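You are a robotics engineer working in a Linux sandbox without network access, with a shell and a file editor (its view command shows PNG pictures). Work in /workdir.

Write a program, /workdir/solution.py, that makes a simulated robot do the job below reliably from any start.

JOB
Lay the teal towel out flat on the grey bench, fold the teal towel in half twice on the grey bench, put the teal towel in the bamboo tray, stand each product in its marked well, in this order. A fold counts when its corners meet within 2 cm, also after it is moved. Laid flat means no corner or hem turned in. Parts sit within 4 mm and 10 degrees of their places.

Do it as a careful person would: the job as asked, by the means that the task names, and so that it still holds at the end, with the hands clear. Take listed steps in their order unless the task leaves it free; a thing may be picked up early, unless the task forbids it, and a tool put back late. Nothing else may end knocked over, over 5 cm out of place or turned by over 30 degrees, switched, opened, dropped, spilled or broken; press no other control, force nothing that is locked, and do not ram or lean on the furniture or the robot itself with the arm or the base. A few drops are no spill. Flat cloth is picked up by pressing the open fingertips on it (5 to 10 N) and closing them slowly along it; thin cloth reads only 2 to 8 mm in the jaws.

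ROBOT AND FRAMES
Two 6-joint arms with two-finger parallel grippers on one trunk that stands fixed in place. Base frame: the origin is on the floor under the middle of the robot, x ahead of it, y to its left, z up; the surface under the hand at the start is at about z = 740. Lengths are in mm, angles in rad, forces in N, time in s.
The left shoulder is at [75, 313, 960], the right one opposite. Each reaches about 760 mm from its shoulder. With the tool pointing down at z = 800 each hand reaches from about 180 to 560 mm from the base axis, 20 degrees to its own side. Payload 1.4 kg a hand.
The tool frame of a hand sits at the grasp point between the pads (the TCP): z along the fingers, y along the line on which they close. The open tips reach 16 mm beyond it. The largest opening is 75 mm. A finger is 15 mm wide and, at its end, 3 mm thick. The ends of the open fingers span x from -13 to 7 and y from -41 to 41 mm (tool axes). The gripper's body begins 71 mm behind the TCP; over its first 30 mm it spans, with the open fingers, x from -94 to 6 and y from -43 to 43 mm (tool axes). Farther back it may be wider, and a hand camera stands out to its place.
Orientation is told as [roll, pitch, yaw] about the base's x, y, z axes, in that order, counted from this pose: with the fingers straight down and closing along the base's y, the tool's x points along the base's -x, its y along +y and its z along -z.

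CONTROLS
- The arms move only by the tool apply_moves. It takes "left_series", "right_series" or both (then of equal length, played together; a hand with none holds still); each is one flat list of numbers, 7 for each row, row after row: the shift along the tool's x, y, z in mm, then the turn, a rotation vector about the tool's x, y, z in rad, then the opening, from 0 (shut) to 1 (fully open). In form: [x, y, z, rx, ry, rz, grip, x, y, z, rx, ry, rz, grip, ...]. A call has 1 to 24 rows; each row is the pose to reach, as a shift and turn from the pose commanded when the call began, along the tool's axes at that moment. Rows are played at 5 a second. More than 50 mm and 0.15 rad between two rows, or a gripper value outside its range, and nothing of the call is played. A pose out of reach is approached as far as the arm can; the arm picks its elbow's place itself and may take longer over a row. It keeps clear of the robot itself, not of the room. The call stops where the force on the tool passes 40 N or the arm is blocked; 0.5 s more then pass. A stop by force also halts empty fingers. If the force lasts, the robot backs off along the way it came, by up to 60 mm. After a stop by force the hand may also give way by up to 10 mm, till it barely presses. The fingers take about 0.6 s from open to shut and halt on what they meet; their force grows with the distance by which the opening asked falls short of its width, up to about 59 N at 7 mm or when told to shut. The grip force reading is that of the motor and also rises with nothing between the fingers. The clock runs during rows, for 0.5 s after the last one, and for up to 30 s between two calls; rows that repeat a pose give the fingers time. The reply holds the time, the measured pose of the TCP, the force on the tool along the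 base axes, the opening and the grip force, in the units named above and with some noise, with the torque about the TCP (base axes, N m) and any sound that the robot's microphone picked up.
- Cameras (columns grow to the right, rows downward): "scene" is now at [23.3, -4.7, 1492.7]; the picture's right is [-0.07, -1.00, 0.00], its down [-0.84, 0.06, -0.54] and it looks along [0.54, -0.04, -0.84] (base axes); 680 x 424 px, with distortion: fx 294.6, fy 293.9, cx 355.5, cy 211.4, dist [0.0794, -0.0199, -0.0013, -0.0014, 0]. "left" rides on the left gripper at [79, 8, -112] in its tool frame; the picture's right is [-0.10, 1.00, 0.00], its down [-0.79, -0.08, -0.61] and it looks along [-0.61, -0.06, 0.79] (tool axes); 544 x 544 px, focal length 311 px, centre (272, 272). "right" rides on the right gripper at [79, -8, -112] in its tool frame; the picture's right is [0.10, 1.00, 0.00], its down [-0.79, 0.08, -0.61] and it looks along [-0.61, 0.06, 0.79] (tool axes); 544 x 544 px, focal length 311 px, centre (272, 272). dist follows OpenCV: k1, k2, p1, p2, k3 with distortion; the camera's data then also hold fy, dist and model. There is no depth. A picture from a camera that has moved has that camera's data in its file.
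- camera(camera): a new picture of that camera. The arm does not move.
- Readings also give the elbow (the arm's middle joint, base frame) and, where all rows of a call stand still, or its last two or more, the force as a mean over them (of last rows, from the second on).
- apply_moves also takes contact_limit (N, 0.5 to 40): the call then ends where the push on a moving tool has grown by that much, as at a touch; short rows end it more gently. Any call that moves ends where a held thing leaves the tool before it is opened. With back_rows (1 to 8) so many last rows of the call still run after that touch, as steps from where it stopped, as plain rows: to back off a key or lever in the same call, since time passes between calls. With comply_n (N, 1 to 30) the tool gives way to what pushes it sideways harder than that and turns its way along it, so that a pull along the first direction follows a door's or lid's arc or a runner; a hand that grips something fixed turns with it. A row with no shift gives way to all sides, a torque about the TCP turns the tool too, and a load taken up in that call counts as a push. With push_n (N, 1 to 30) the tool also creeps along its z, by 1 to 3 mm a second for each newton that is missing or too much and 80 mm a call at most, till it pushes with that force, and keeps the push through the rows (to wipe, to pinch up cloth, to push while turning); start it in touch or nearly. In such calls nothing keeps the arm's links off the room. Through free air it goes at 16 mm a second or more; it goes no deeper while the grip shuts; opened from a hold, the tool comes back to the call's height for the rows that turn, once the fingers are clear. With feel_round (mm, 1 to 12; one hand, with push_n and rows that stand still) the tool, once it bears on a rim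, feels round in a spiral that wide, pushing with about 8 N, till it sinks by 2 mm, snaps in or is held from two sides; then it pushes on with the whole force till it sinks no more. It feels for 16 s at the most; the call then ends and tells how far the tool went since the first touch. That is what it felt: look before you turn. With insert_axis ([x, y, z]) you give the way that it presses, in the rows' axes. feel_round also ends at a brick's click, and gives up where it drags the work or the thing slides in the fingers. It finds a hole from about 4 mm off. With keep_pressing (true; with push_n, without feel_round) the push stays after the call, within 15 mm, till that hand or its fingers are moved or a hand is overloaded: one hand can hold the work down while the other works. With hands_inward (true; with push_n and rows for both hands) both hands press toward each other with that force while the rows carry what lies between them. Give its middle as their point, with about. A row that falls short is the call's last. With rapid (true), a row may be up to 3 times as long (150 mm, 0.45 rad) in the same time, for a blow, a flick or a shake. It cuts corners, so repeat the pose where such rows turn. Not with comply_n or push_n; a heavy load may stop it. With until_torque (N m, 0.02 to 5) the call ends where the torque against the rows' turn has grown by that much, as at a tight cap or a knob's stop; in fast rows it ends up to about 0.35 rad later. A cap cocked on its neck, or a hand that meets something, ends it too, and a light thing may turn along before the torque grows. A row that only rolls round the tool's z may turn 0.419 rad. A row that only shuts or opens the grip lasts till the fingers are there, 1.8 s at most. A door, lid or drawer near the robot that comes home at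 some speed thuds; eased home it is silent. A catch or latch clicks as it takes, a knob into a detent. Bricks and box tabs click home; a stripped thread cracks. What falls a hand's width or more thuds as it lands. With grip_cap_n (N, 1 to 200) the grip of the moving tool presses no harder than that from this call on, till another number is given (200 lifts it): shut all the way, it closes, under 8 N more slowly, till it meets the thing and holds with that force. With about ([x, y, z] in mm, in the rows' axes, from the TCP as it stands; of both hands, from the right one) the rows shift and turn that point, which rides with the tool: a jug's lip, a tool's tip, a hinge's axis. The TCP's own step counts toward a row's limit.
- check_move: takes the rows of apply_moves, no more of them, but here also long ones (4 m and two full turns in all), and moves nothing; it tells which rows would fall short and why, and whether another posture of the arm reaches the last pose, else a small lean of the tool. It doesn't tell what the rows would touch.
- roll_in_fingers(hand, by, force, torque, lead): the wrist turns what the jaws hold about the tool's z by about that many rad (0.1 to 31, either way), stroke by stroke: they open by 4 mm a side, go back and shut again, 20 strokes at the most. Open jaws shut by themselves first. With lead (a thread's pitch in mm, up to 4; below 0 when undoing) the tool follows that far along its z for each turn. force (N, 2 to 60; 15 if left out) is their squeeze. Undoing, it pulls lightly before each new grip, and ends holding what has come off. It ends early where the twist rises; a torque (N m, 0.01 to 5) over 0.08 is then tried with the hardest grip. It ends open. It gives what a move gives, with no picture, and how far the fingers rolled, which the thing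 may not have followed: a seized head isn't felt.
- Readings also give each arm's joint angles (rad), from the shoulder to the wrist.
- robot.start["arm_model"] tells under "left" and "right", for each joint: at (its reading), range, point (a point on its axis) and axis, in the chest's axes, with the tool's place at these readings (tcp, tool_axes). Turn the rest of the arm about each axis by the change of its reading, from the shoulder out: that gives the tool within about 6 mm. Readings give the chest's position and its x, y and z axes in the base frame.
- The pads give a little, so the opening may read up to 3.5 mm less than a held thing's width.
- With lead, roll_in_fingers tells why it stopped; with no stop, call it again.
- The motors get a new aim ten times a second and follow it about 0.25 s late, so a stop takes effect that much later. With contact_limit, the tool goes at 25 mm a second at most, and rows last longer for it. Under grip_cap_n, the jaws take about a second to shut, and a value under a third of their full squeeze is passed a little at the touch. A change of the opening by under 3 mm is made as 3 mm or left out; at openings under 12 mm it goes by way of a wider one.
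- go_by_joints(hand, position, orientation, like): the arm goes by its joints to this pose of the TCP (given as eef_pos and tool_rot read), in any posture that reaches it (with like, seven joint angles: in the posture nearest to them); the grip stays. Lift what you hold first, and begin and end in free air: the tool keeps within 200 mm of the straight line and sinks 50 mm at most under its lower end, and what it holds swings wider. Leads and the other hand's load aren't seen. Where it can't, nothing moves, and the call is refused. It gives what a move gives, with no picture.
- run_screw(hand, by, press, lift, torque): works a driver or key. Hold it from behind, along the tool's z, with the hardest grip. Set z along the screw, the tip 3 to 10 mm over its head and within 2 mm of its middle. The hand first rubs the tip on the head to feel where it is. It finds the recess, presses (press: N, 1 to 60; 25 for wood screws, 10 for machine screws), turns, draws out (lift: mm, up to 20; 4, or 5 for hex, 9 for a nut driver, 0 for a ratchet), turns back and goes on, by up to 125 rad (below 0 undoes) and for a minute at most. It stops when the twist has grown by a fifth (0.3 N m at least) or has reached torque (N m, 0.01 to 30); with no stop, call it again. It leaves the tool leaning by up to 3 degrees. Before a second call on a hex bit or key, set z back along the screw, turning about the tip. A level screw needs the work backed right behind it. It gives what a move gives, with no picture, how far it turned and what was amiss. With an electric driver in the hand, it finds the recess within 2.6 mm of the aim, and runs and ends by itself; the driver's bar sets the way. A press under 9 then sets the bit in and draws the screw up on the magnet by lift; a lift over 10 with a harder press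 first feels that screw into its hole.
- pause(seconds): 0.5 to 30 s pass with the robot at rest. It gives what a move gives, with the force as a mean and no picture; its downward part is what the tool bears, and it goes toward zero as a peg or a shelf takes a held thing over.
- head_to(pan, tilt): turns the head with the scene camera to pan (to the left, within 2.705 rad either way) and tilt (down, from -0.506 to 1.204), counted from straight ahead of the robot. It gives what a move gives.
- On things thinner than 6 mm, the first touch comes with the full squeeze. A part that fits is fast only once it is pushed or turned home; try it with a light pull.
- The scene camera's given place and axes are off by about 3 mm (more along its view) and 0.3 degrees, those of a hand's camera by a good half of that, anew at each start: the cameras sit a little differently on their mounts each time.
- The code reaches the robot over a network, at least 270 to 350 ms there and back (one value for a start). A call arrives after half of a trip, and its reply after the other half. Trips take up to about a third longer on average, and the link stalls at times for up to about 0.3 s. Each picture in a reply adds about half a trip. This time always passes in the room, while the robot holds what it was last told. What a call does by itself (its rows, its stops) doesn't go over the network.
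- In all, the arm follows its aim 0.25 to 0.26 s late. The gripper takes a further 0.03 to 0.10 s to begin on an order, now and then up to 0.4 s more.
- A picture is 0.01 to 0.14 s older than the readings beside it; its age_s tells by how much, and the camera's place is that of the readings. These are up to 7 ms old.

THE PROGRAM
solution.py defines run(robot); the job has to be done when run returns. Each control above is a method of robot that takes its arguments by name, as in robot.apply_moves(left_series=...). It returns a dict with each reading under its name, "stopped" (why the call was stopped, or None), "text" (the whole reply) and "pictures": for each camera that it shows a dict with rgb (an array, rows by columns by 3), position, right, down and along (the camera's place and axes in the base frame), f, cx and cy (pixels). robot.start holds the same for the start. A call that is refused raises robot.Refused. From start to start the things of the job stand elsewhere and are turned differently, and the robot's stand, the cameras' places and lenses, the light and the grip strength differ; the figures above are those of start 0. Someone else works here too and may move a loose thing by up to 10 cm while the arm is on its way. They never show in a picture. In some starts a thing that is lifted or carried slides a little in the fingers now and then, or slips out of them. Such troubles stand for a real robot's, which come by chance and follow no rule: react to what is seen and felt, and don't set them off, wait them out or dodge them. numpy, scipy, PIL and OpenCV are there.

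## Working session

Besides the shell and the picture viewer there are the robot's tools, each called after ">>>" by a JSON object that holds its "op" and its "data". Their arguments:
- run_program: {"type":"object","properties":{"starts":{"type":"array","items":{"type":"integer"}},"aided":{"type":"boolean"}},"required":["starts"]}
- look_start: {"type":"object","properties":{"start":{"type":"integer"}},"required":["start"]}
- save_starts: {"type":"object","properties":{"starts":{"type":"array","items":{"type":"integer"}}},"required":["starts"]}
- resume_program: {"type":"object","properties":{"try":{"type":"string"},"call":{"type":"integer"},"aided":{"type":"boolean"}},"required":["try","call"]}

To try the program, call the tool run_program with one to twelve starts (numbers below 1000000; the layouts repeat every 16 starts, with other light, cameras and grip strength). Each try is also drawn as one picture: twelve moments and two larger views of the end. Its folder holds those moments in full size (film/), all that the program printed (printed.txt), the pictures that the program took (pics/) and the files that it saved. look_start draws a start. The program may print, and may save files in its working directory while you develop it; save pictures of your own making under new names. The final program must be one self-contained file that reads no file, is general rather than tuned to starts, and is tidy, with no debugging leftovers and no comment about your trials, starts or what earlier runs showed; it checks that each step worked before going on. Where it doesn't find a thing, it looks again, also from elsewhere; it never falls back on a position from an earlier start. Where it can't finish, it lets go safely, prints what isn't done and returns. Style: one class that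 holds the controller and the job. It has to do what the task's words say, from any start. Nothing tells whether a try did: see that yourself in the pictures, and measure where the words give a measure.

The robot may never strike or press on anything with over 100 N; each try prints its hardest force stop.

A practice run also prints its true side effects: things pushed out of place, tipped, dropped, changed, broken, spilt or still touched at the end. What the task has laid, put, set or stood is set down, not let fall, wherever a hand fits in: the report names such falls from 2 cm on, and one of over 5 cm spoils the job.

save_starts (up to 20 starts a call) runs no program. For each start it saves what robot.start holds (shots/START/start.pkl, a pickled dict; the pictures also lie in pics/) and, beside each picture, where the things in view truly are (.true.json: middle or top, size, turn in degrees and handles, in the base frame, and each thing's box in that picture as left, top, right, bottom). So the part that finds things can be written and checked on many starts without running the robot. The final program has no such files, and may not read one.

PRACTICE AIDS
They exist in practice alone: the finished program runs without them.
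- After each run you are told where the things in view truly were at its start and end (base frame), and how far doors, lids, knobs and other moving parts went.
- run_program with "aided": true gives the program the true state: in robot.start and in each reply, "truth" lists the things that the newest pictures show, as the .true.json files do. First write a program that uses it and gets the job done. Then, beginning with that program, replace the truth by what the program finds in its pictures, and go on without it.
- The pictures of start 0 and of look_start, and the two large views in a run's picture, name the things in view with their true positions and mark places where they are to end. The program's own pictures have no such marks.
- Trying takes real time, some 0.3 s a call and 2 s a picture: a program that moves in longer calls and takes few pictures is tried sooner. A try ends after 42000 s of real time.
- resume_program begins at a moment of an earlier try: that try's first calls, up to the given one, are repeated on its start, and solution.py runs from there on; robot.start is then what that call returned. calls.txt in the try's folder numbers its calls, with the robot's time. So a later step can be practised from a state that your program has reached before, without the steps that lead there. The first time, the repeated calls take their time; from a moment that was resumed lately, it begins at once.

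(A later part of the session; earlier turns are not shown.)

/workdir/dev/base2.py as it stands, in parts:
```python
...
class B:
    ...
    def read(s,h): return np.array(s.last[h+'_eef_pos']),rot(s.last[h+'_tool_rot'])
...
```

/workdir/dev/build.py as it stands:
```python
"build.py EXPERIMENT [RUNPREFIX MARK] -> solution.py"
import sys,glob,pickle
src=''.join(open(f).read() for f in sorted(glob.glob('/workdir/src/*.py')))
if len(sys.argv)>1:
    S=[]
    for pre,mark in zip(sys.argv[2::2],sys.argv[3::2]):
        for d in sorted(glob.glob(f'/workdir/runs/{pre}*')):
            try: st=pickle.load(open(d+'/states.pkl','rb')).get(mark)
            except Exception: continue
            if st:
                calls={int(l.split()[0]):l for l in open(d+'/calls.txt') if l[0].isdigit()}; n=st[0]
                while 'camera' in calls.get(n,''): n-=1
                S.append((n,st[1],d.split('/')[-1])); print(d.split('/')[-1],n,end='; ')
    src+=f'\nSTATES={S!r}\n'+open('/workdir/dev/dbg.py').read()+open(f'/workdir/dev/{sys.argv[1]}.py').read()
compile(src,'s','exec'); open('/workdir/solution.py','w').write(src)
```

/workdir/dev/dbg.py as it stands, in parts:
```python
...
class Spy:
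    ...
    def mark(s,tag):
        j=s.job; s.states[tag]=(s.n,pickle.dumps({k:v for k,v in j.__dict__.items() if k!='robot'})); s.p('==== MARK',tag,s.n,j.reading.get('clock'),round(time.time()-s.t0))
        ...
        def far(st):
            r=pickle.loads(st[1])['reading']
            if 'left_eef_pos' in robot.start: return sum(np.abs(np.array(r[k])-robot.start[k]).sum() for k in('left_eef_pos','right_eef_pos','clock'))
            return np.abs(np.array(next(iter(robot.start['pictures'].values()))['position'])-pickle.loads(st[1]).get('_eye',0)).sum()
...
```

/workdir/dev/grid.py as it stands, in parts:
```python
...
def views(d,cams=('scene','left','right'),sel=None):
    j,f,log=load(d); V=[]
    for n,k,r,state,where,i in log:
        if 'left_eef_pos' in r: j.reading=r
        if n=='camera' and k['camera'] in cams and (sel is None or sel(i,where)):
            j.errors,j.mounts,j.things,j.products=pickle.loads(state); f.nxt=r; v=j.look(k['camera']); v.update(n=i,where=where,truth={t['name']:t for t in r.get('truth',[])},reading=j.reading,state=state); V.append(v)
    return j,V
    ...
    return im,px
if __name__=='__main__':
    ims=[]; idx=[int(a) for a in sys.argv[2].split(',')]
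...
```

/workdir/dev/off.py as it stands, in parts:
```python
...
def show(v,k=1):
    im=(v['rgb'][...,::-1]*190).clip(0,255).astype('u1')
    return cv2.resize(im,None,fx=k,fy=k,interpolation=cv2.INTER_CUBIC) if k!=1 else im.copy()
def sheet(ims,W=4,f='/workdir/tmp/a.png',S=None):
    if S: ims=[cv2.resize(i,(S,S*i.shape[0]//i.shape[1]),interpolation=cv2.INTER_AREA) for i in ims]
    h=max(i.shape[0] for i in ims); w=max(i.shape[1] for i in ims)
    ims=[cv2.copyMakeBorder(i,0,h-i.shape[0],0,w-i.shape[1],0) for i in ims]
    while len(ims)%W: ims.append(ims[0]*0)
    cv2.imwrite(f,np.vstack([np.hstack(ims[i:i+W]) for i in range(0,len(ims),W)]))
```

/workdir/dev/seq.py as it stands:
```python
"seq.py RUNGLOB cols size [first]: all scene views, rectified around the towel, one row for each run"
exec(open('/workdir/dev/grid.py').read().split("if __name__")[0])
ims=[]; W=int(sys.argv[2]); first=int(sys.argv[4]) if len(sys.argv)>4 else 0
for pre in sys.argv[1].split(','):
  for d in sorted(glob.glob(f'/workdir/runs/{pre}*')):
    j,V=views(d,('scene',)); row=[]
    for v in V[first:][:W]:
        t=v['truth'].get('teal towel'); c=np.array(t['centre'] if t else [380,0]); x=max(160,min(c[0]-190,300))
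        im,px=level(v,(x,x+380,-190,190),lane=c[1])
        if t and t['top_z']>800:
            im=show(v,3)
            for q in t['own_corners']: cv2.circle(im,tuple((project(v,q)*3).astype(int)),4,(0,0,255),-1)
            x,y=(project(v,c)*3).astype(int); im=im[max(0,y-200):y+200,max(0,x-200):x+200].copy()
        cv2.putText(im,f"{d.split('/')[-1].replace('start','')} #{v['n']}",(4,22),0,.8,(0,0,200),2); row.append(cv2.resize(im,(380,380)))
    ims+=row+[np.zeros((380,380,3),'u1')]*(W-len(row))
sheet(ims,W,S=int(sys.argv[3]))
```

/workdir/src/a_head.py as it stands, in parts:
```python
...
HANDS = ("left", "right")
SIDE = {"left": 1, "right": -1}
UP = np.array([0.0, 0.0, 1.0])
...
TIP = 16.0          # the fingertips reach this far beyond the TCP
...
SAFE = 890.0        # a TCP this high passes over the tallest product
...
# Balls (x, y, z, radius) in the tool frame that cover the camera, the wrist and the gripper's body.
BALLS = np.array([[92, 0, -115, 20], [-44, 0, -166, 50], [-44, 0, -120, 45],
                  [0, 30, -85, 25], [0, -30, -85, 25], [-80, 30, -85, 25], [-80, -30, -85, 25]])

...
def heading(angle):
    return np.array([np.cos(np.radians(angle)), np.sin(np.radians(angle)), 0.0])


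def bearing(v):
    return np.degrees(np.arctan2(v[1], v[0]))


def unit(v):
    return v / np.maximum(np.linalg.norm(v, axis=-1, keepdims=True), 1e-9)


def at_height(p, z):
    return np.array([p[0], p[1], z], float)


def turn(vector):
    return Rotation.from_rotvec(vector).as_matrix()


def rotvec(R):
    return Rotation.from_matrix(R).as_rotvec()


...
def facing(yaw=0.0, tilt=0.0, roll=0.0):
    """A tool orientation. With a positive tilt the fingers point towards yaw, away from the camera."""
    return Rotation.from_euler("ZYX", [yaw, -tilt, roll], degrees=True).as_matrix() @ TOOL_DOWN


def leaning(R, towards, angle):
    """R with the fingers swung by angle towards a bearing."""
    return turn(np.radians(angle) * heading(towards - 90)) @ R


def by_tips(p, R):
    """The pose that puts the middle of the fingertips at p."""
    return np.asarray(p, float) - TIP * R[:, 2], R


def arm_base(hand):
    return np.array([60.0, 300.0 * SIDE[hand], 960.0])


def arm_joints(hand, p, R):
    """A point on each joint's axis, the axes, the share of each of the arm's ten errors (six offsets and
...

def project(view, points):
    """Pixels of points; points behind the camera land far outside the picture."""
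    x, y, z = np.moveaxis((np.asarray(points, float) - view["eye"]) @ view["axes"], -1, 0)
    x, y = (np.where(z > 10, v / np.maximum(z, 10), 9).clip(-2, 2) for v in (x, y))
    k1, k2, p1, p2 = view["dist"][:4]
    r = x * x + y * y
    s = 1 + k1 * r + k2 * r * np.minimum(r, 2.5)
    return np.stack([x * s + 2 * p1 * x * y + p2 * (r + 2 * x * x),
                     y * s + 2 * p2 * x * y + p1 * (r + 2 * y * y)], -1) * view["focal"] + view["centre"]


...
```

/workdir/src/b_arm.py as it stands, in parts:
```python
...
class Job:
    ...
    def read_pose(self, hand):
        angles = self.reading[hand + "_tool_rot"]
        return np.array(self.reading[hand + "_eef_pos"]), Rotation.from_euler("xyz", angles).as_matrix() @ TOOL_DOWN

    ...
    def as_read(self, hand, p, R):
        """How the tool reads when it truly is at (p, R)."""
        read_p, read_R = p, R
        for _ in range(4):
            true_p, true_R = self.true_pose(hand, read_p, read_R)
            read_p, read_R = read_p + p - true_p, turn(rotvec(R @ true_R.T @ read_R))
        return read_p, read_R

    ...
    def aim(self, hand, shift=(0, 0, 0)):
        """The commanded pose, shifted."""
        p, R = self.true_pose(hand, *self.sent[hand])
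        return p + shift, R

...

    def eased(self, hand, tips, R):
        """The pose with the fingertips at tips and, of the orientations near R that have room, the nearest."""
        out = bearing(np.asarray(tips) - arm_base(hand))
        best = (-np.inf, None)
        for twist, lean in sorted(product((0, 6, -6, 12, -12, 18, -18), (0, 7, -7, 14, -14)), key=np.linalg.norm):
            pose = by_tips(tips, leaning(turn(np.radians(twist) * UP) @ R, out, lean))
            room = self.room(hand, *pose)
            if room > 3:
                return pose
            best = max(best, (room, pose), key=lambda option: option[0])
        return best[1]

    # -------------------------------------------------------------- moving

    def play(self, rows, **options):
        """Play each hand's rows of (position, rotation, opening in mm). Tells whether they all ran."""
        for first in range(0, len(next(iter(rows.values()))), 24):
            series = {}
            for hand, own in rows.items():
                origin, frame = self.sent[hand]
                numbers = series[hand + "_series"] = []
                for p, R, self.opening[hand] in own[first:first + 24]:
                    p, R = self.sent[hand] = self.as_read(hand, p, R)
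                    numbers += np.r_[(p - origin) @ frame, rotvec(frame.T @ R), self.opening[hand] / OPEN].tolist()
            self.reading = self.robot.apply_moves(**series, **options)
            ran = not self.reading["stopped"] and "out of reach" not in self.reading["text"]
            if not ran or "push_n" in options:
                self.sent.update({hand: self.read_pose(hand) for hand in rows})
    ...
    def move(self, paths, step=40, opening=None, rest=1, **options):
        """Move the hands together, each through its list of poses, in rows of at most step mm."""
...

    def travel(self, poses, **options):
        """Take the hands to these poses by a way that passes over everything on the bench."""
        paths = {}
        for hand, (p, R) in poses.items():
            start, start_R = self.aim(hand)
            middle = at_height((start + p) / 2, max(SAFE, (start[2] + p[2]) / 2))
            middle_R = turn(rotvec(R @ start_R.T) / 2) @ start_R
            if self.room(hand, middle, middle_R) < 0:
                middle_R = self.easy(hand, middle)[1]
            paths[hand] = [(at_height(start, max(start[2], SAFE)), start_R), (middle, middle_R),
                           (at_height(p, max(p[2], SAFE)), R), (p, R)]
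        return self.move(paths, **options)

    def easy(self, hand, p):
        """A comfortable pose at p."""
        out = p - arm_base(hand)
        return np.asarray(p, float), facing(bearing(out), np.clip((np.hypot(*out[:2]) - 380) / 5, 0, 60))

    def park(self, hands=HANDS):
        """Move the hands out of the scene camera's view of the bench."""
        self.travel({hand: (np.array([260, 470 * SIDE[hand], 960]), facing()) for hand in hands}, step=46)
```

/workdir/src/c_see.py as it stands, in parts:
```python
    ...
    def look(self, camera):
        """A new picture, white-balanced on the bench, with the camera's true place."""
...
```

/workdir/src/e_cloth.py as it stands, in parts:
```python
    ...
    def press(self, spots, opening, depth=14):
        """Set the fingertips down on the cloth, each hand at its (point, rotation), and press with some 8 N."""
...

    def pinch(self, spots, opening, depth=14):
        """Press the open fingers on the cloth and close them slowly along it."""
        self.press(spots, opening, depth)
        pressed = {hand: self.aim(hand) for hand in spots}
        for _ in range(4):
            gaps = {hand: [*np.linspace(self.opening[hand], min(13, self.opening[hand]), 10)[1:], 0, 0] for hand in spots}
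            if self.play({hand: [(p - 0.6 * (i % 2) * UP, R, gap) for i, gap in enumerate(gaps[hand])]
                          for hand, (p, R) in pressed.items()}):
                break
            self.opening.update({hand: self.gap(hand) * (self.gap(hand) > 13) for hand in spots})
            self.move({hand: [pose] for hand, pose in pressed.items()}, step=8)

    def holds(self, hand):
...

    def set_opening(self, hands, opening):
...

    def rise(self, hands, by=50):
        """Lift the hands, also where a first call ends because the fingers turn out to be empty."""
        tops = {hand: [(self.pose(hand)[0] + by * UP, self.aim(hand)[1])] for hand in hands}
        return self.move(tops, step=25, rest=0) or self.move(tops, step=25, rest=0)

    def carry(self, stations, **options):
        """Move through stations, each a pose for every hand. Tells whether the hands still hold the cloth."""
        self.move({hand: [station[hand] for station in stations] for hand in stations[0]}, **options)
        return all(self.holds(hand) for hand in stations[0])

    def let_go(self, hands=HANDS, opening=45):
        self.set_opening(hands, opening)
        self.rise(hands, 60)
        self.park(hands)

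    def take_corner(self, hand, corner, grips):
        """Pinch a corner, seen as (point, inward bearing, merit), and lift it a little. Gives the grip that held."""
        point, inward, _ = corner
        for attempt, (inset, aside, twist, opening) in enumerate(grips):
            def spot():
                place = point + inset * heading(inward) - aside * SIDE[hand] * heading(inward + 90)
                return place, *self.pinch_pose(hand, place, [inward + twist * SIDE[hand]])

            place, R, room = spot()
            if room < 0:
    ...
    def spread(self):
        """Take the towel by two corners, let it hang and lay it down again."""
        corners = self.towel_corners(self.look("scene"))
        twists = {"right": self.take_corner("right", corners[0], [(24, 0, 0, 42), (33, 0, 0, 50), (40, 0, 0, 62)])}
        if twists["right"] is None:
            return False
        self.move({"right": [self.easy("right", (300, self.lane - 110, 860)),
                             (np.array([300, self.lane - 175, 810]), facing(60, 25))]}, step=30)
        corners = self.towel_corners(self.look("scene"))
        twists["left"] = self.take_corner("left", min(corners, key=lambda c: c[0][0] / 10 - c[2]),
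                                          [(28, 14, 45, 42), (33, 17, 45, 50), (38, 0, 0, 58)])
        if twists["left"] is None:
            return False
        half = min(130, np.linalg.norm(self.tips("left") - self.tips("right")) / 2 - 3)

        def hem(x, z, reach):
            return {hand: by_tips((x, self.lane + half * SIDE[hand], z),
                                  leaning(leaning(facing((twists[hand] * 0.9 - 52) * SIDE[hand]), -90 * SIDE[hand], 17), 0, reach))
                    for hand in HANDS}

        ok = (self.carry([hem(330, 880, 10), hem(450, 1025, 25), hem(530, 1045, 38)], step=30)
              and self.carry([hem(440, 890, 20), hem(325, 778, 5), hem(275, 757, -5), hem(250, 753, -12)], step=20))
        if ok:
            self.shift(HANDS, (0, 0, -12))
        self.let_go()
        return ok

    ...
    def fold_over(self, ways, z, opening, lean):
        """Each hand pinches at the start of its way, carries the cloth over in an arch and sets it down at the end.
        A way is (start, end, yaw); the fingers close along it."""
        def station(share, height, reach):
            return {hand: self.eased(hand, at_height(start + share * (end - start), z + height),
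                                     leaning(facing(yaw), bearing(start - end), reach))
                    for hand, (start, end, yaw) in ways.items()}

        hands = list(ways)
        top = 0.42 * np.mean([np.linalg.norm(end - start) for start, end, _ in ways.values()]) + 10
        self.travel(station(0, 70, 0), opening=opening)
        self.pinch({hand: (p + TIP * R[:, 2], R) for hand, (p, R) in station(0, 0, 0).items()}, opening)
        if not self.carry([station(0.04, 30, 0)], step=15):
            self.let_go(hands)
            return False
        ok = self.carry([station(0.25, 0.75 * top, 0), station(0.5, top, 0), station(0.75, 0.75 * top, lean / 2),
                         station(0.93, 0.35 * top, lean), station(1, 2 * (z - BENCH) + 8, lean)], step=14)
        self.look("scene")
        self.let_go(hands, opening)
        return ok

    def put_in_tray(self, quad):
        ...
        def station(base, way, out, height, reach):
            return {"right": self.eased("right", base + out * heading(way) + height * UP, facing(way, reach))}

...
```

View /workdir/tmp/a.png

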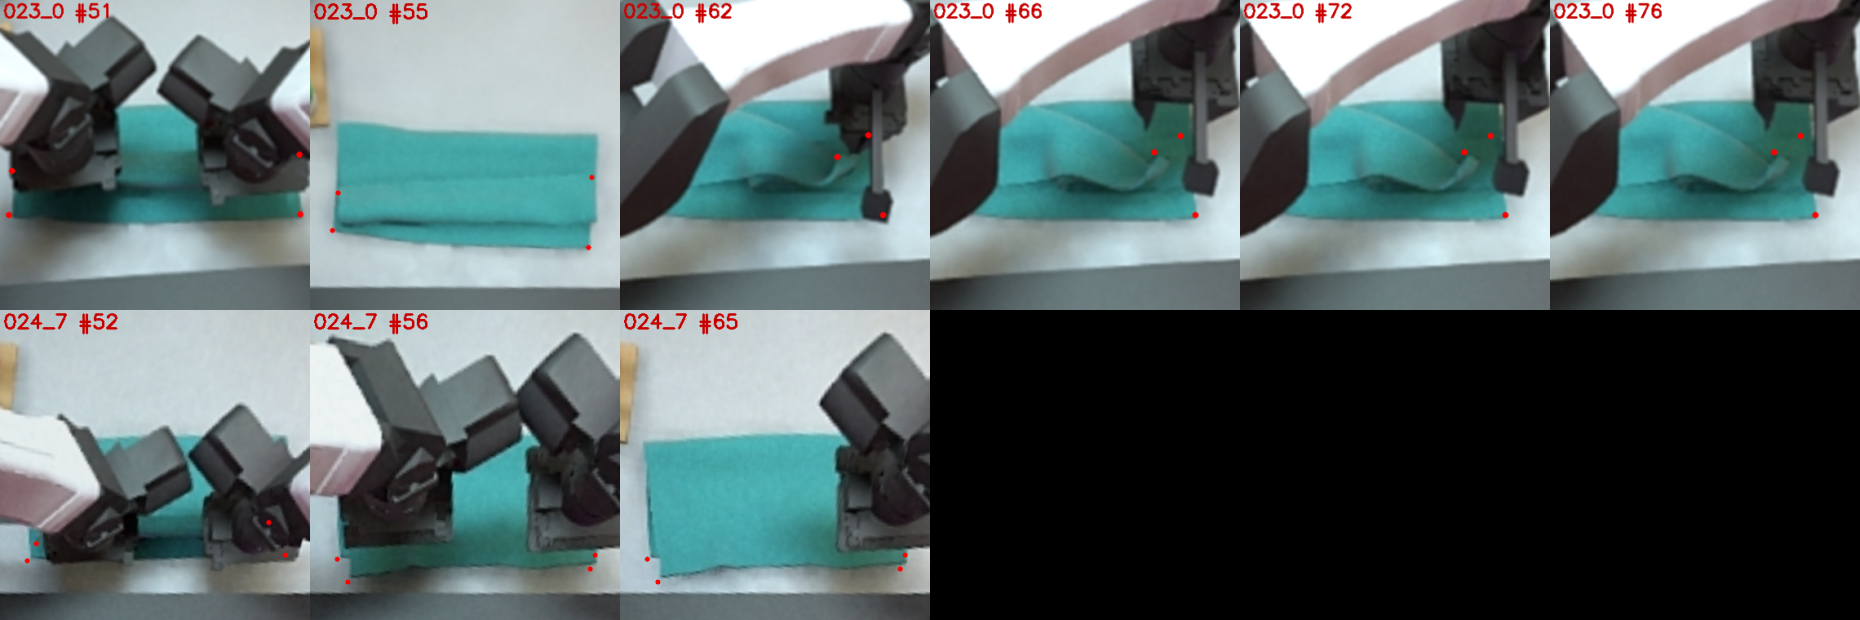

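```bash
cd /workdir && python3 - <<'E'
s=open('src/b_arm.py').read()
a=s.index('    def eased('); b=s.index('    # -------------------------------------------------------------- moving')
s=s[:a]+'''    def eased(self, hand, tips, R):
        """The pose with the fingertips at tips and, of the orientations near R that have room, the nearest."""
        out = bearing(np.asarray(tips) - arm_base(hand))
        best = (-np.inf, None)
        for twist, lean in sorted(product((0, 6, -6, 12, -12, 20, -20), (0, 7, -7, 14, -14, 21, 28, 36, 45)),
                                  key=np.linalg.norm):
            pose = by_tips(tips, leaning(turn(np.radians(twist) * UP) @ R, out, lean))
            room = self.room(hand, *pose)
            if room > 3:
                return pose
            best = max(best, (room, pose), key=lambda option: option[0])
        return best[1]

    def station(self, spots):
        """Poses for the hands' (fingertips, orientation): eased, and leaning inwards if the wrists would meet."""
        for lean in range(0, 36, 5):
            middle = np.mean([tips for tips, _ in spots.values()], 0)
            poses = {hand: self.eased(hand, tips, leaning(R, bearing(middle - tips), lean))
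                     for hand, (tips, R) in spots.items()}
            if len(poses) == 1:
                break
            a, b = (wrist_balls(hand, *self.as_read(hand, *pose)) for hand, pose in poses.items())
            if (np.linalg.norm(a[:, None, :3] - b[:, :3], axis=2) - a[:, 3:] - b[:, 3]).min() > 35:
                break
        return poses

'''+s[b:]
a=s.index('    def travel('); b=s.index('    def easy(')
s=s[:a]+'''    def carry(self, stations, **options):
        """Move through stations, each the (fingertips, orientation) of every hand that moves."""
        poses = [self.station(spots) for spots in stations]
        return self.move({hand: [pose[hand] for pose in poses] for hand in poses[0]}, **options)

    def travel(self, poses, **options):
        """Take the hands to these poses by a way that passes over everything on the bench."""
        stations = [{} for _ in range(6)]
        for hand, (p, R) in poses.items():
            start, start_R = self.aim(hand)
            start, end = start + TIP * start_R[:, 2], p + TIP * R[:, 2]
            for station, share in zip(stations, np.linspace(0, 1, 5)):
                tips = start + share * (end - start)
                station[hand] = (at_height(tips, max(tips[2], SAFE - TIP)),
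                                 turn(share * rotvec(R @ start_R.T)) @ start_R)
            stations[-1][hand] = end, R
        return self.carry(stations, **options)

'''+s[b:]
open('src/b_arm.py','w').write(s)
s=open('src/a_head.py').read()
s=s.replace('''def project(view''','''def wrist_balls(hand, p, R):
    """Balls (x, y, z, radius) that cover the hand, the wrist and its motors."""
    pivots, axes, _, _ = arm_joints(hand, p, R)
    return np.r_[np.c_[BALLS[:, :3] @ R.T + p, BALLS[:, 3]],
                 [[*(pivots[4] + 72 * axes[4]), 40], [*pivots[3], 45], [*(0.7 * pivots[3] + 0.3 * pivots[2]), 40]]]


def project(view''')
s=s.replace('''BALLS = np.array([[92, 0, -115, 20], [-44, 0, -166, 50], [-44, 0, -120, 45],
                  [0, 30, -85, 25], [0, -30, -85, 25], [-80, 30, -85, 25], [-80, -30, -85, 25]])''','''BALLS = np.array([[92, 0, -115, 20], [-44, 0, -166, 42], [-44, 0, -110, 42],
                  [-5, 28, -80, 18], [-5, -28, -80, 18], [-85, 28, -80, 18], [-85, -28, -80, 18]])''')
open('src/a_head.py','w').write(s)
s=open('src/e_cloth.py').read()
a=s.index('    def carry(');b=s.index('    def let_go(')
s=s[:a]+'''    def drape(self, stations, **options):
        """Carry the cloth through stations. Tells whether the hands got there and still hold it."""
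        return self.carry(stations, **options) and all(self.holds(hand) for hand in stations[0])

'''+s[b:]
s=s.replace('''{hand: by_tips((x, self.lane + half * SIDE[hand], z),
                                  leaning(leaning(facing((twists[hand] * 0.9 - 52) * SIDE[hand]), -90 * SIDE[hand], 17), 0, reach))''','''{hand: (np.array([x, self.lane + half * SIDE[hand], z]),
                           leaning(leaning(facing((twists[hand] * 0.9 - 52) * SIDE[hand]), -90 * SIDE[hand], 17), 0, reach))''')
s=s.replace('self.carry([hem','self.drape([hem').replace('self.carry([station','self.drape([station')
s=s.replace('''{hand: self.eased(hand, at_height(start + share * (end - start), z + height),
                                     leaning(facing(yaw), bearing(start - end), reach))''','''{hand: (at_height(start + share * (end - start), z + height),
                           leaning(facing(yaw), bearing(start - end), reach))''')
s=s.replace('self.travel(station(0, 70, 0), opening=opening)','self.travel(self.station(station(0, 70, 0)), opening=opening)')
s=s.replace('''self.pinch({hand: (p + TIP * R[:, 2], R) for hand, (p, R) in station(0, 0, 0).items()}, opening)''','''self.pinch({hand: (p + TIP * R[:, 2], R) for hand, (p, R) in self.station(station(0, 0, 0)).items()}, opening)''')
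s=s.replace('''{"right": self.eased("right", base + out * heading(way) + height * UP, facing(way, reach))}''','''{"right": (base + out * heading(way) + height * UP, facing(way, reach))}''')
s=s.replace('''        tops = {hand: [(self.pose(hand)[0] + by * UP, self.aim(hand)[1])] for hand in hands}
        return self.move(tops, step=25, rest=0) or self.move(tops, step=25, rest=0)''','''        tops = [{hand: (self.tips(hand) + by * UP, self.aim(hand)[1]) for hand in hands}]
        return self.carry(tops, step=25, rest=0) or self.carry(tops, step=25, rest=0)''')
s=s.replace('''    def pinch(self, spots, opening, depth=14):''','''    def pinch(self, spots, opening, depth=14, sweeps=None):''')
s=s.replace('''            if self.play({hand: [(p - 0.6 * (i % 2) * UP, R, gap) for''','''            if self.play({hand: [(p - 0.6 * (i % 2) * UP + (sweeps[hand] * (opening - max(gap, 6)) / 2 if sweeps else 0), R, gap) for''')
open('src/e_cloth.py','w').write(s)
E
cat > dev/x5.py <<'E'
def corners(j,s):
    j.look('scene'); return np.array(s.truth['teal towel']['own_corners'])
def main(j,s):
    seed=int(STATE[2].split('start')[1]); c=corners(j,s); near=sorted(np.argsort(c[:,0])[:2],key=lambda i:-c[i,1]); far=sorted(np.argsort(c[:,0])[2:],key=lambda i:-c[i,1])
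    idx={h:(far[k],near[k]) for k,h in enumerate(HANDS)}
    u=unit(at_height(c[near].mean(0)-c[far].mean(0),0)); A=bearing(-u); W={h:heading(A-90*SIDE[h]) for h in HANDS}; R={h:facing(A-90*SIDE[h]) for h in HANDS}
    P={h:at_height(c[idx[h][0]]+22*u+14*W[h],744) for h in HANDS}
    j.travel({h:by_tips(P[h]+60*UP,R[h]) for h in HANDS},opening=42); j.pinch({h:(P[h],R[h]) for h in HANDS},42)
    T={h:j.tips(h) for h in HANDS}
    def st(P,d,z,reach=0): return {h:(at_height(P[h]+d*u,744+z),leaning(R[h],A,reach)) for h in HANDS}
    corners(j,s); j.drape([st(P,10,28),st(P,55,70),st(P,110,105)],step=14); c1=corners(j,s)
    E={h:at_height(c1[idx[h][1]]-42*u+14*W[h],744) for h in HANDS}
    j.drape([st(E,-60,75,5),st(E,-20,40,10),st(E,0,16,12)],step=12); c2=corners(j,s); T={h:j.tips(h) for h in HANDS}
    j.set_opening(HANDS,42); j.rise(HANDS,80); c=corners(j,s); s.mark('f1')
    for h in HANDS: print(h[0],'tips',(T[h]-c[idx[h][0]]).round(),'top-low',c[idx[h][0]]-c[idx[h][1]],end=' ')
    V=[(0,0,46,16),(10,1,46,16),(0,1,46,16),(25,1,46,16),(10,0,46,16),(0,0,60,24),('T',0,50,15),(10,1,60,22)]
    for k in range(6):
        roll,pl,gap,ins=V[(k+seed)%8]; spots={}
        for h in HANDS:
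            q=c[list(idx[h])]; p=np.array([max(q[:,0].max()+28,262),q[:,1].mean(),749])+ins*W[h]
            spots[h]=(p,leaning(facing(A),A-90*SIDE[h],roll)) if roll!='T' else (p+(8,0,0),R[h])
        up={h:(p+50*UP,Q) for h,(p,Q) in spots.items()}; j.carry([up],opening=gap)
        j.pinch(spots,gap,14,{h:W[h]*pl for h in HANDS}); g={h:j.gap(h) for h in HANDS}; T={h:j.tips(h) for h in HANDS}; Q={h:j.aim(h)[1] for h in HANDS}
        j.drape([{h:(T[h]+z*UP+d*W[h],Q[h]) for h in HANDS} for z,d in((25,0),(65,10))],step=14); c1=corners(j,s)
        for h in HANDS: s.p('STUDY',h[0],roll,pl,gap,ins,'gap',g[h],j.gap(h),'z',c1[list(idx[h]),2],'before',c[idx[h][0]]-c[idx[h][1]])
        j.carry([{h:(T[h]+8*UP-12*W[h],Q[h]) for h in HANDS}],step=14); j.set_opening(HANDS,gap); j.rise(HANDS,60); c=corners(j,s)
    j.park(); corners(j,s)
E
python3 dev/build.py x5 022 smooth
```

```text
022_start0 43; 022_start13 41; 022_start3 41; 022_start5 48; 022_start7 43; 022_start9 41; 
```

>>> {"op": "resume_program", "data": {"try": "022_start0", "call": 43, "aided": true}}

```text
start 0: the program ran to its end; ended at 251 s after 75 calls; force stops 0; side effects: none; picture: runs/025_start0/film.png
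truly, at the start (base frame, mm): teal towel middle [404.0, 1.0, 758.0], its own corners [[280.0, -23.0, 743.0], [403.0, -98.0, 743.0], [526.0, -28.0, 743.0], [370.0, 110.0, 743.0]], 35% lying open; grey bench top [600.0, -55.0, 740.0], turned -90.0 degrees; facial tray top [399.0, -414.0, 745.0], turned -112.0 degrees; facial caddy middle [657.0, 210.0, 750.0], turned 38.0 degrees; small cleanser bottle middle [473.0, 266.0, 792.0], turned -85.0 degrees; small toner bottle middle [478.0, 198.0, 788.0], turned -85.0 degrees; small serum bottle middle [467.0, 334.0, 781.0], turned -85.0 degrees; small mask jar middle [410.0, 193.0, 769.0], turned -85.0 degrees; small cream jar middle [399.0, 328.0, 768.0], turned -85.0 degrees; small eye gel vial middle [405.0, 261.0, 776.0], turned -85.0 degrees; goods board middle [439.0, 263.0, 744.0], turned -85.0 degrees; bamboo tray middle [399.0, -414.0, 751.0], turned -112.0 degrees
truly, at the end (base frame, mm): teal towel middle [295.0, -17.0, 747.0], its own corners [[223.0, -142.0, 743.0], [226.0, -168.0, 748.0], [216.0, 119.0, 749.0], [217.0, 128.0, 743.0]], 48% lying open; grey bench top [600.0, -55.0, 740.0], turned -90.0 degrees; facial tray top [399.0, -414.0, 745.0], turned -112.0 degrees; facial caddy middle [657.0, 210.0, 750.0], turned 38.0 degrees; small cleanser bottle middle [473.0, 266.0, 792.0], turned -85.0 degrees; small toner bottle middle [478.0, 198.0, 788.0], turned -85.0 degrees; small serum bottle middle [467.0, 334.0, 781.0], turned -85.0 degrees; small mask jar middle [410.0, 193.0, 769.0], turned -85.0 degrees; small cream jar middle [399.0, 328.0, 768.0], turned -85.0 degrees; small eye gel vial middle [405.0, 261.0, 776.0], turned -85.0 degrees; bamboo tray middle [399.0, -414.0, 751.0], turned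 -112.0 degrees; goods board middle [439.0, 263.0, 744.0], turned -85.0 degrees
l tips [52. -4.  3.] top-low [-11.  -6.   9.] r tips [55. 18. 12.] top-low [-10.   0.   6.]
```

>>> {"op": "resume_program", "data": {"try": "022_start13", "call": 41, "aided": true}}

```text
start 13: the program ran to its end; ended at 268 s after 75 calls; force stops 0; side effects: none; picture: runs/026_start13/film.png
truly, at the start (base frame, mm): teal towel middle [404.0, 101.0, 758.0], its own corners [[280.0, 77.0, 743.0], [403.0, 2.0, 743.0], [526.0, 72.0, 743.0], [370.0, 210.0, 743.0]], 35% lying open; grey bench top [600.0, 45.0, 740.0], turned -90.0 degrees; facial tray top [360.0, -261.0, 745.0], turned -110.0 degrees; facial caddy middle [668.0, 263.0, 750.0], turned 71.0 degrees; small cleanser bottle middle [466.0, 339.0, 792.0], turned -94.0 degrees; small toner bottle middle [461.0, 271.0, 788.0], turned -94.0 degrees; small serum bottle middle [471.0, 407.0, 781.0], turned -94.0 degrees; small mask jar middle [393.0, 276.0, 769.0], turned -94.0 degrees; small cream jar middle [373.0, 459.0, 764.0], turned 179.0 degrees; small eye gel vial middle [398.0, 344.0, 776.0], turned -94.0 degrees; bamboo tray middle [360.0, -261.0, 751.0], turned -110.0 degrees; goods board middle [432.0, 341.0, 744.0], turned -94.0 degrees
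truly, at the end (base frame, mm): teal towel middle [319.0, 78.0, 751.0], its own corners [[230.0, -69.0, 743.0], [231.0, -64.0, 753.0], [299.0, 229.0, 747.0], [293.0, 182.0, 743.0]], 42% lying open; grey bench top [600.0, 45.0, 740.0], turned -90.0 degrees; facial tray top [360.0, -261.0, 745.0], turned -110.0 degrees; facial caddy middle [668.0, 263.0, 750.0], turned 71.0 degrees; small cleanser bottle middle [466.0, 339.0, 792.0], turned -94.0 degrees; small toner bottle middle [461.0, 271.0, 788.0], turned -94.0 degrees; small serum bottle middle [471.0, 407.0, 781.0], turned -94.0 degrees; small mask jar middle [393.0, 276.0, 769.0], turned -94.0 degrees; small cream jar middle [373.0, 459.0, 764.0], turned 179.0 degrees; small eye gel vial middle [398.0, 344.0, 776.0], turned -94.0 degrees; goods board middle [432.0, 341.0, 744.0], turned -94.0 degrees; bamboo tray middle [360.0, -261.0, 751.0], turned -110.0 degrees
l tips [ 15. -22.   4.] top-low [32. 10. 12.] r tips [41.  8.  3.] top-low [ 6. 12.  9.]
```

```bash
cd /workdir && for d in 025 026; do sed -n '1,/MARK f1/p' runs/$d*/out.txt | grep 'cam\|>>' | cut -c1-150;  grep 'STUDY\|>>\|Error' runs/$d*/out.txt | cut -c1-150; done; python3 dev/seq.py 025,026 9 220 4
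```

```text
44 cam scene look/corners/_run_code [[216, -164, 746], [529, -160, 743], [527, 154, 743], [215, 137, 744]] 752.0 0.99
49 cam scene look/corners/_run_code [[256, -177, 747], [527, -153, 743], [510, 153, 742], [242, 138, 745]] 760.0 0.9
51 cam scene look/corners/_run_code [[256, -177, 747], [406, -156, 827], [397, 150, 842], [242, 138, 745]] 860.0 0.57
53 cam scene look/corners/_run_code [[255, -177, 747], [317, -165, 755], [283, 137, 754], [240, 131, 745]] 776.0 0.49
56 cam scene look/corners/_run_code [[256, -179, 746], [246, -179, 752], [231, 129, 754], [242, 135, 745]] 761.0 0.51
STUDY l 0 0 46 16 gap 8.4 8.0 z [842. 802.] before [-11.  -6.   9.]
STUDY r 0 0 46 16 gap 4.2 3.8 z [811. 746.] before [-10.   0.   6.]
STUDY l 10 1 46 16 gap 6.3 4.9 z [829. 816.] before [ -4. -11.   6.]
STUDY r 10 1 46 16 gap 6.3 4.2 z [803. 784.] before [10. -6.  3.]
STUDY l 0 1 46 16 gap 8.8 8.0 z [834. 794.] before [ -4. -12.  12.]
STUDY r 0 1 46 16 gap 8.0 8.0 z [807. 808.] before [ 0. -1.  8.]
     >> ["left hand out of reach, approached as far as the arm can: row 4 (row 4: the arm would meet the robot's body; short by 9.0 mm and 0.0 rad)"]
STUDY l 25 1 46 16 gap 5.9 5.9 z [817. 765.] before [  2. -10.  10.]
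STUDY r 25 1 46 16 gap 6.3 4.9 z [784. 784.] before [  8. -20.   0.]
     >> ["right hand out of reach, approached as far as the arm can: row 3 (row 3: the arm would meet the robot's body; short by 4.0 mm and 0.0 rad)"]
STUDY l 10 0 46 16 gap 8.0 6.6 z [823. 814.] before [  2. -15.   5.]
STUDY r 10 0 46 16 gap 8.0 7.7 z [773. 771.] before [  3. -20.   8.]
     >> ["right hand out of reach, approached as far as the arm can: row 2 (row 2: the arm would meet the robot's body; short by 6.0 mm and 0.0 rad)"]
STUDY l 0 0 60 24 gap 9.1 8.8 z [801. 778.] before [ -3. -10.  13.]
STUDY r 0 0 60 24 gap 9.1 9.1 z [778. 785.] before [  6. -22.   3.]
42 cam scene look/corners/_run_code [[214, -85, 748], [527, -79, 743], [530, 234, 743], [218, 217, 744]] 751.0 0.99
47 cam scene look/corners/_run_code [[233, -80, 748], [527, -66, 742], [521, 227, 747], [248, 232, 744]] 758.0 0.93
49 cam scene look/corners/_run_code [[232, -80, 748], [409, -71, 831], [406, 221, 844], [248, 232, 744]] 858.0 0.6
51 cam scene look/corners/_run_code [[231, -80, 748], [297, -62, 752], [296, 227, 755], [244, 229, 744]] 774.0 0.51
54 cam scene look/corners/_run_code [[230, -80, 748], [236, -68, 757], [276, 239, 756], [244, 229, 744]] 763.0 0.51
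STUDY l 0 0 60 24 gap 7.8 6.5 z [808. 749.] before [32. 10. 12.]
STUDY r 0 0 60 24 gap 6.4 6.1 z [824. 809.] before [ 6. 12.  9.]
STUDY l T 0 50 15 gap 8.1 7.7 z [781. 743.] before [-13.  54.   7.]
STUDY r T 0 50 15 gap 8.2 8.1 z [789. 763.] before [16. 11. 12.]
STUDY l 10 1 60 22 gap 4.0 3.9 z [766. 743.] before [-52.  74.   0.]
STUDY r 10 1 60 22 gap 6.6 6.2 z [845. 797.] before [19. 15.  7.]
STUDY l 0 0 46 16 gap 6.9 6.6 z [780. 743.] before [-21.  52.   0.]
STUDY r 0 0 46 16 gap 4.8 4.2 z [814. 777.] before [16.  8. 22.]
STUDY l 10 1 46 16 gap 7.2 6.9 z [796. 743.] before [-14.  59.   2.]
STUDY r 10 1 46 16 gap 6.8 6.0 z [825. 822.] before [2. 6. 7.]
STUDY l 0 1 46 16 gap 8.2 8.1 z [814. 767.] before [-11.  62.   2.]
STUDY r 0 1 46 16 gap 4.4 4.2 z [829. 743.] before [4. 7. 6.]
```

View /workdir/tmp/a.png

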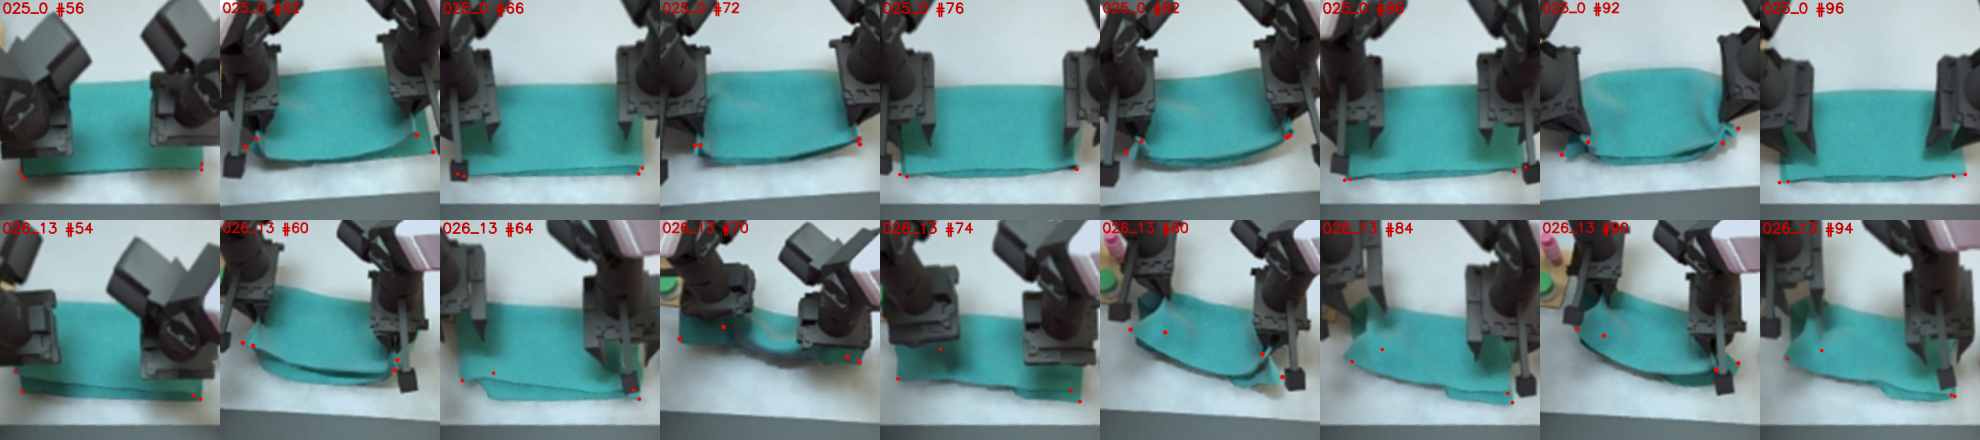

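```bash
cd /workdir && cat > dev/x6.py <<'E'
def corners(j,s):
    j.look('scene'); return np.array(s.truth['teal towel']['own_corners'])
def main(j,s):
    j.reading=s.start; s.n=50; j.sent={h:j.read_pose(h) for h in HANDS}; j.opening={h:0 for h in HANDS}
    def both():
        for h in HANDS: j.look(h)
    both(); j.set_opening(HANDS,42); both(); j.rise(HANDS,20); both(); j.rise(HANDS,60); both(); c=corners(j,s)
    I={'left':(2,3),'right':(1,0)}
    for depth,inset,d in((3,22,(-20,0)),(8,22,(-20,0)),(14,22,(-20,0)),(5,70,(25,0)),(10,70,(25,0)),(6,22,(-20,0)),(6,25,(0,15)),(6,25,(0,-15))):
        spots={h:(at_height(c[I[h][0]]+(inset,-22*SIDE[h],0),750),facing(-70*SIDE[h],10)) for h in HANDS}
        j.carry([{h:(p+35*UP,R) for h,(p,R) in spots.items()}],opening=0); j.press(spots,0,depth); F={h:(j.reading[h+'_contact_force'][2],j.tips(h)[2].round()) for h in HANDS}; T={h:j.tips(h) for h in HANDS}
        j.move({h:[j.aim(h,(d[0],d[1]*SIDE[h],0))] for h in HANDS},step=6); T={h:j.tips(h)-T[h] for h in HANDS}; j.rise(HANDS,40); c1=corners(j,s)
        for h in HANDS: s.p('NUDGE',h[0],depth,inset,d,*F[h],'hand',T[h][:2].round(),'top',(c1-c)[I[h][0],:2],'low',(c1-c)[I[h][1],:2],'now',c1[I[h][0]]-c1[I[h][1]])
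        c=c1
    j.park(); corners(j,s)
E
python3 dev/build.py x6 026 f1
```

```text
026_start13 53; 
```

>>> {"op": "resume_program", "data": {"try": "026_start13", "call": 50, "aided": true}}

```text
start 13: the program ran to its end; ended at 198 s after 62 calls; force stops 0; side effects: none; picture: runs/027_start13/film.png
truly, at the start (base frame, mm): teal towel middle [404.0, 101.0, 758.0], its own corners [[280.0, 77.0, 743.0], [403.0, 2.0, 743.0], [526.0, 72.0, 743.0], [370.0, 210.0, 743.0]], 35% lying open; grey bench top [600.0, 45.0, 740.0], turned -90.0 degrees; facial tray top [360.0, -261.0, 745.0], turned -110.0 degrees; facial caddy middle [668.0, 263.0, 750.0], turned 71.0 degrees; small cleanser bottle middle [466.0, 339.0, 792.0], turned -94.0 degrees; small toner bottle middle [461.0, 271.0, 788.0], turned -94.0 degrees; small serum bottle middle [471.0, 407.0, 781.0], turned -94.0 degrees; small mask jar middle [393.0, 276.0, 769.0], turned -94.0 degrees; small cream jar middle [373.0, 459.0, 764.0], turned 179.0 degrees; small eye gel vial middle [398.0, 344.0, 776.0], turned -94.0 degrees; bamboo tray middle [360.0, -261.0, 751.0], turned -110.0 degrees; goods board middle [432.0, 341.0, 744.0], turned -94.0 degrees
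truly, at the end (base frame, mm): teal towel middle [324.0, 82.0, 747.0], its own corners [[238.0, -72.0, 748.0], [245.0, -62.0, 757.0], [275.0, 245.0, 746.0], [250.0, 235.0, 744.0]], 52% lying open; grey bench top [600.0, 45.0, 740.0], turned -90.0 degrees; facial tray top [360.0, -261.0, 745.0], turned -110.0 degrees; facial caddy middle [668.0, 263.0, 750.0], turned 71.0 degrees; small cleanser bottle middle [466.0, 339.0, 792.0], turned -94.0 degrees; small toner bottle middle [461.0, 271.0, 788.0], turned -94.0 degrees; small serum bottle middle [471.0, 407.0, 781.0], turned -94.0 degrees; small mask jar middle [393.0, 276.0, 769.0], turned -94.0 degrees; small cream jar middle [373.0, 459.0, 764.0], turned 179.0 degrees; small eye gel vial middle [398.0, 344.0, 776.0], turned -94.0 degrees; goods board middle [432.0, 341.0, 744.0], turned -94.0 degrees; bamboo tray middle [360.0, -261.0, 751.0], turned -110.0 degrees
```

```bash
cd /workdir && grep 'cam l\|NUDGE\|>>\|Error' runs/027*/out.txt | cut -c1-150; cat > dev/hands.py <<'E'
"hands.py RUN cols size [n,n,..] : hand pictures with true corners"
exec(open('/workdir/dev/grid.py').read().split("if __name__")[0])
ims=[]; N=[int(a) for a in sys.argv[4].split(',')] if len(sys.argv)>4 else None
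for pre in sys.argv[1].split(','):
  for d in sorted(glob.glob(f'/workdir/runs/{pre}*')):
    j,V=views(d,HANDS,lambda i,w:N is None or i in N)
    for v in V:
        im=show(v)
        for k,q in enumerate(v['truth'].get('teal towel',{}).get('own_corners',[])): cv2.circle(im,tuple(project(v,q).astype(int)),4,[(0,0,255),(0,255,255),(255,0,255),(255,0,0)][k],-1)
        cv2.putText(im,f"{d.split('start')[1]} #{v['n']} {v['camera'][0]}",(4,26),0,.9,(0,0,200),2); ims.append(im)
sheet(ims,int(sys.argv[2]),S=int(sys.argv[3]))
E
python3 dev/hands.py 027 4 420
```

```text
51 cam left look/both/_run_code [[231, -80, 748], [297, -62, 752], [296, 227, 755], [244, 229, 744]] 774.0 0.51
54 cam left look/both/_run_code [[230, -80, 748], [258, -55, 783], [312, 232, 760], [245, 229, 744]] 783.0 0.51
57 cam left look/both/_run_code [[230, -80, 748], [256, -61, 780], [284, 236, 771], [244, 229, 744]] 780.0 0.51
60 cam left look/both/_run_code [[230, -80, 748], [236, -68, 757], [275, 239, 755], [244, 230, 744]] 763.0 0.51
NUDGE l 3 22 (-20, 0) 2.6 750.0 hand [-11.  -3.] top [-14.  -3.] low [-10.  -6.] now [27. 12.  4.]
NUDGE r 3 22 (-20, 0) 1.5 750.0 hand [-11.   5.] top [-9.  4.] low [-10.   5.] now [ 7. 11. 11.]
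NUDGE l 8 22 (-20, 0) 10.3 748.0 hand [-2. -1.] top [-6.  0.] low [-5.  1.] now [26. 11.  4.]
NUDGE r 8 22 (-20, 0) 5.3 748.0 hand [-9.  6.] top [-11.   4.] low [-11.   4.] now [ 7. 11. 12.]
NUDGE l 14 22 (-20, 0) 16.6 747.0 hand [-1. -1.] top [-7.  2.] low [-7.  2.] now [26. 11.  4.]
NUDGE r 14 22 (-20, 0) 10.5 747.0 hand [-5.  3.] top [-9.  1.] low [-9.  1.] now [ 7. 11. 11.]
NUDGE l 5 70 (25, 0) 3.7 749.0 hand [19.  0.] top [19.  5.] low [19.  9.] now [26.  7.  2.]
NUDGE r 5 70 (25, 0) 3.6 750.0 hand [23.  2.] top [23. -6.] low [24. -7.] now [ 6. 12. 11.]
NUDGE l 10 70 (25, 0) 6.1 747.0 hand [17. -0.] top [14.  1.] low [14.  0.] now [26.  8.  2.]
NUDGE r 10 70 (25, 0) 7.2 748.0 hand [23.  1.] top [22. -1.] low [22. -1.] now [ 6. 12. 11.]
NUDGE l 6 22 (-20, 0) 5.4 749.0 hand [-4. -2.] top [-7. -2.] low [-6. -4.] now [25. 10.  2.]
NUDGE r 6 22 (-20, 0) 5.3 748.0 hand [-8.  4.] top [-8.  3.] low [-9.  3.] now [ 7. 12. 12.]
NUDGE l 6 25 (0, 15) 7.3 749.0 hand [2. 8.] top [1. 4.] low [1. 5.] now [25.  9.  2.]
NUDGE r 6 25 (0, 15) 4.1 749.0 hand [ 1. -3.] top [ 0. -2.] low [ 0. -1.] now [ 7. 11. 10.]
NUDGE l 6 25 (0, -15) 4.2 749.0 hand [ 1. -7.] top [ 0. -1.] low [ 0. -2.] now [25. 10.  2.]
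NUDGE r 6 25 (0, -15) 7.2 749.0 hand [ 2. 10.] top [1. 3.] low [1. 4.] now [ 7. 10.  9.]
```

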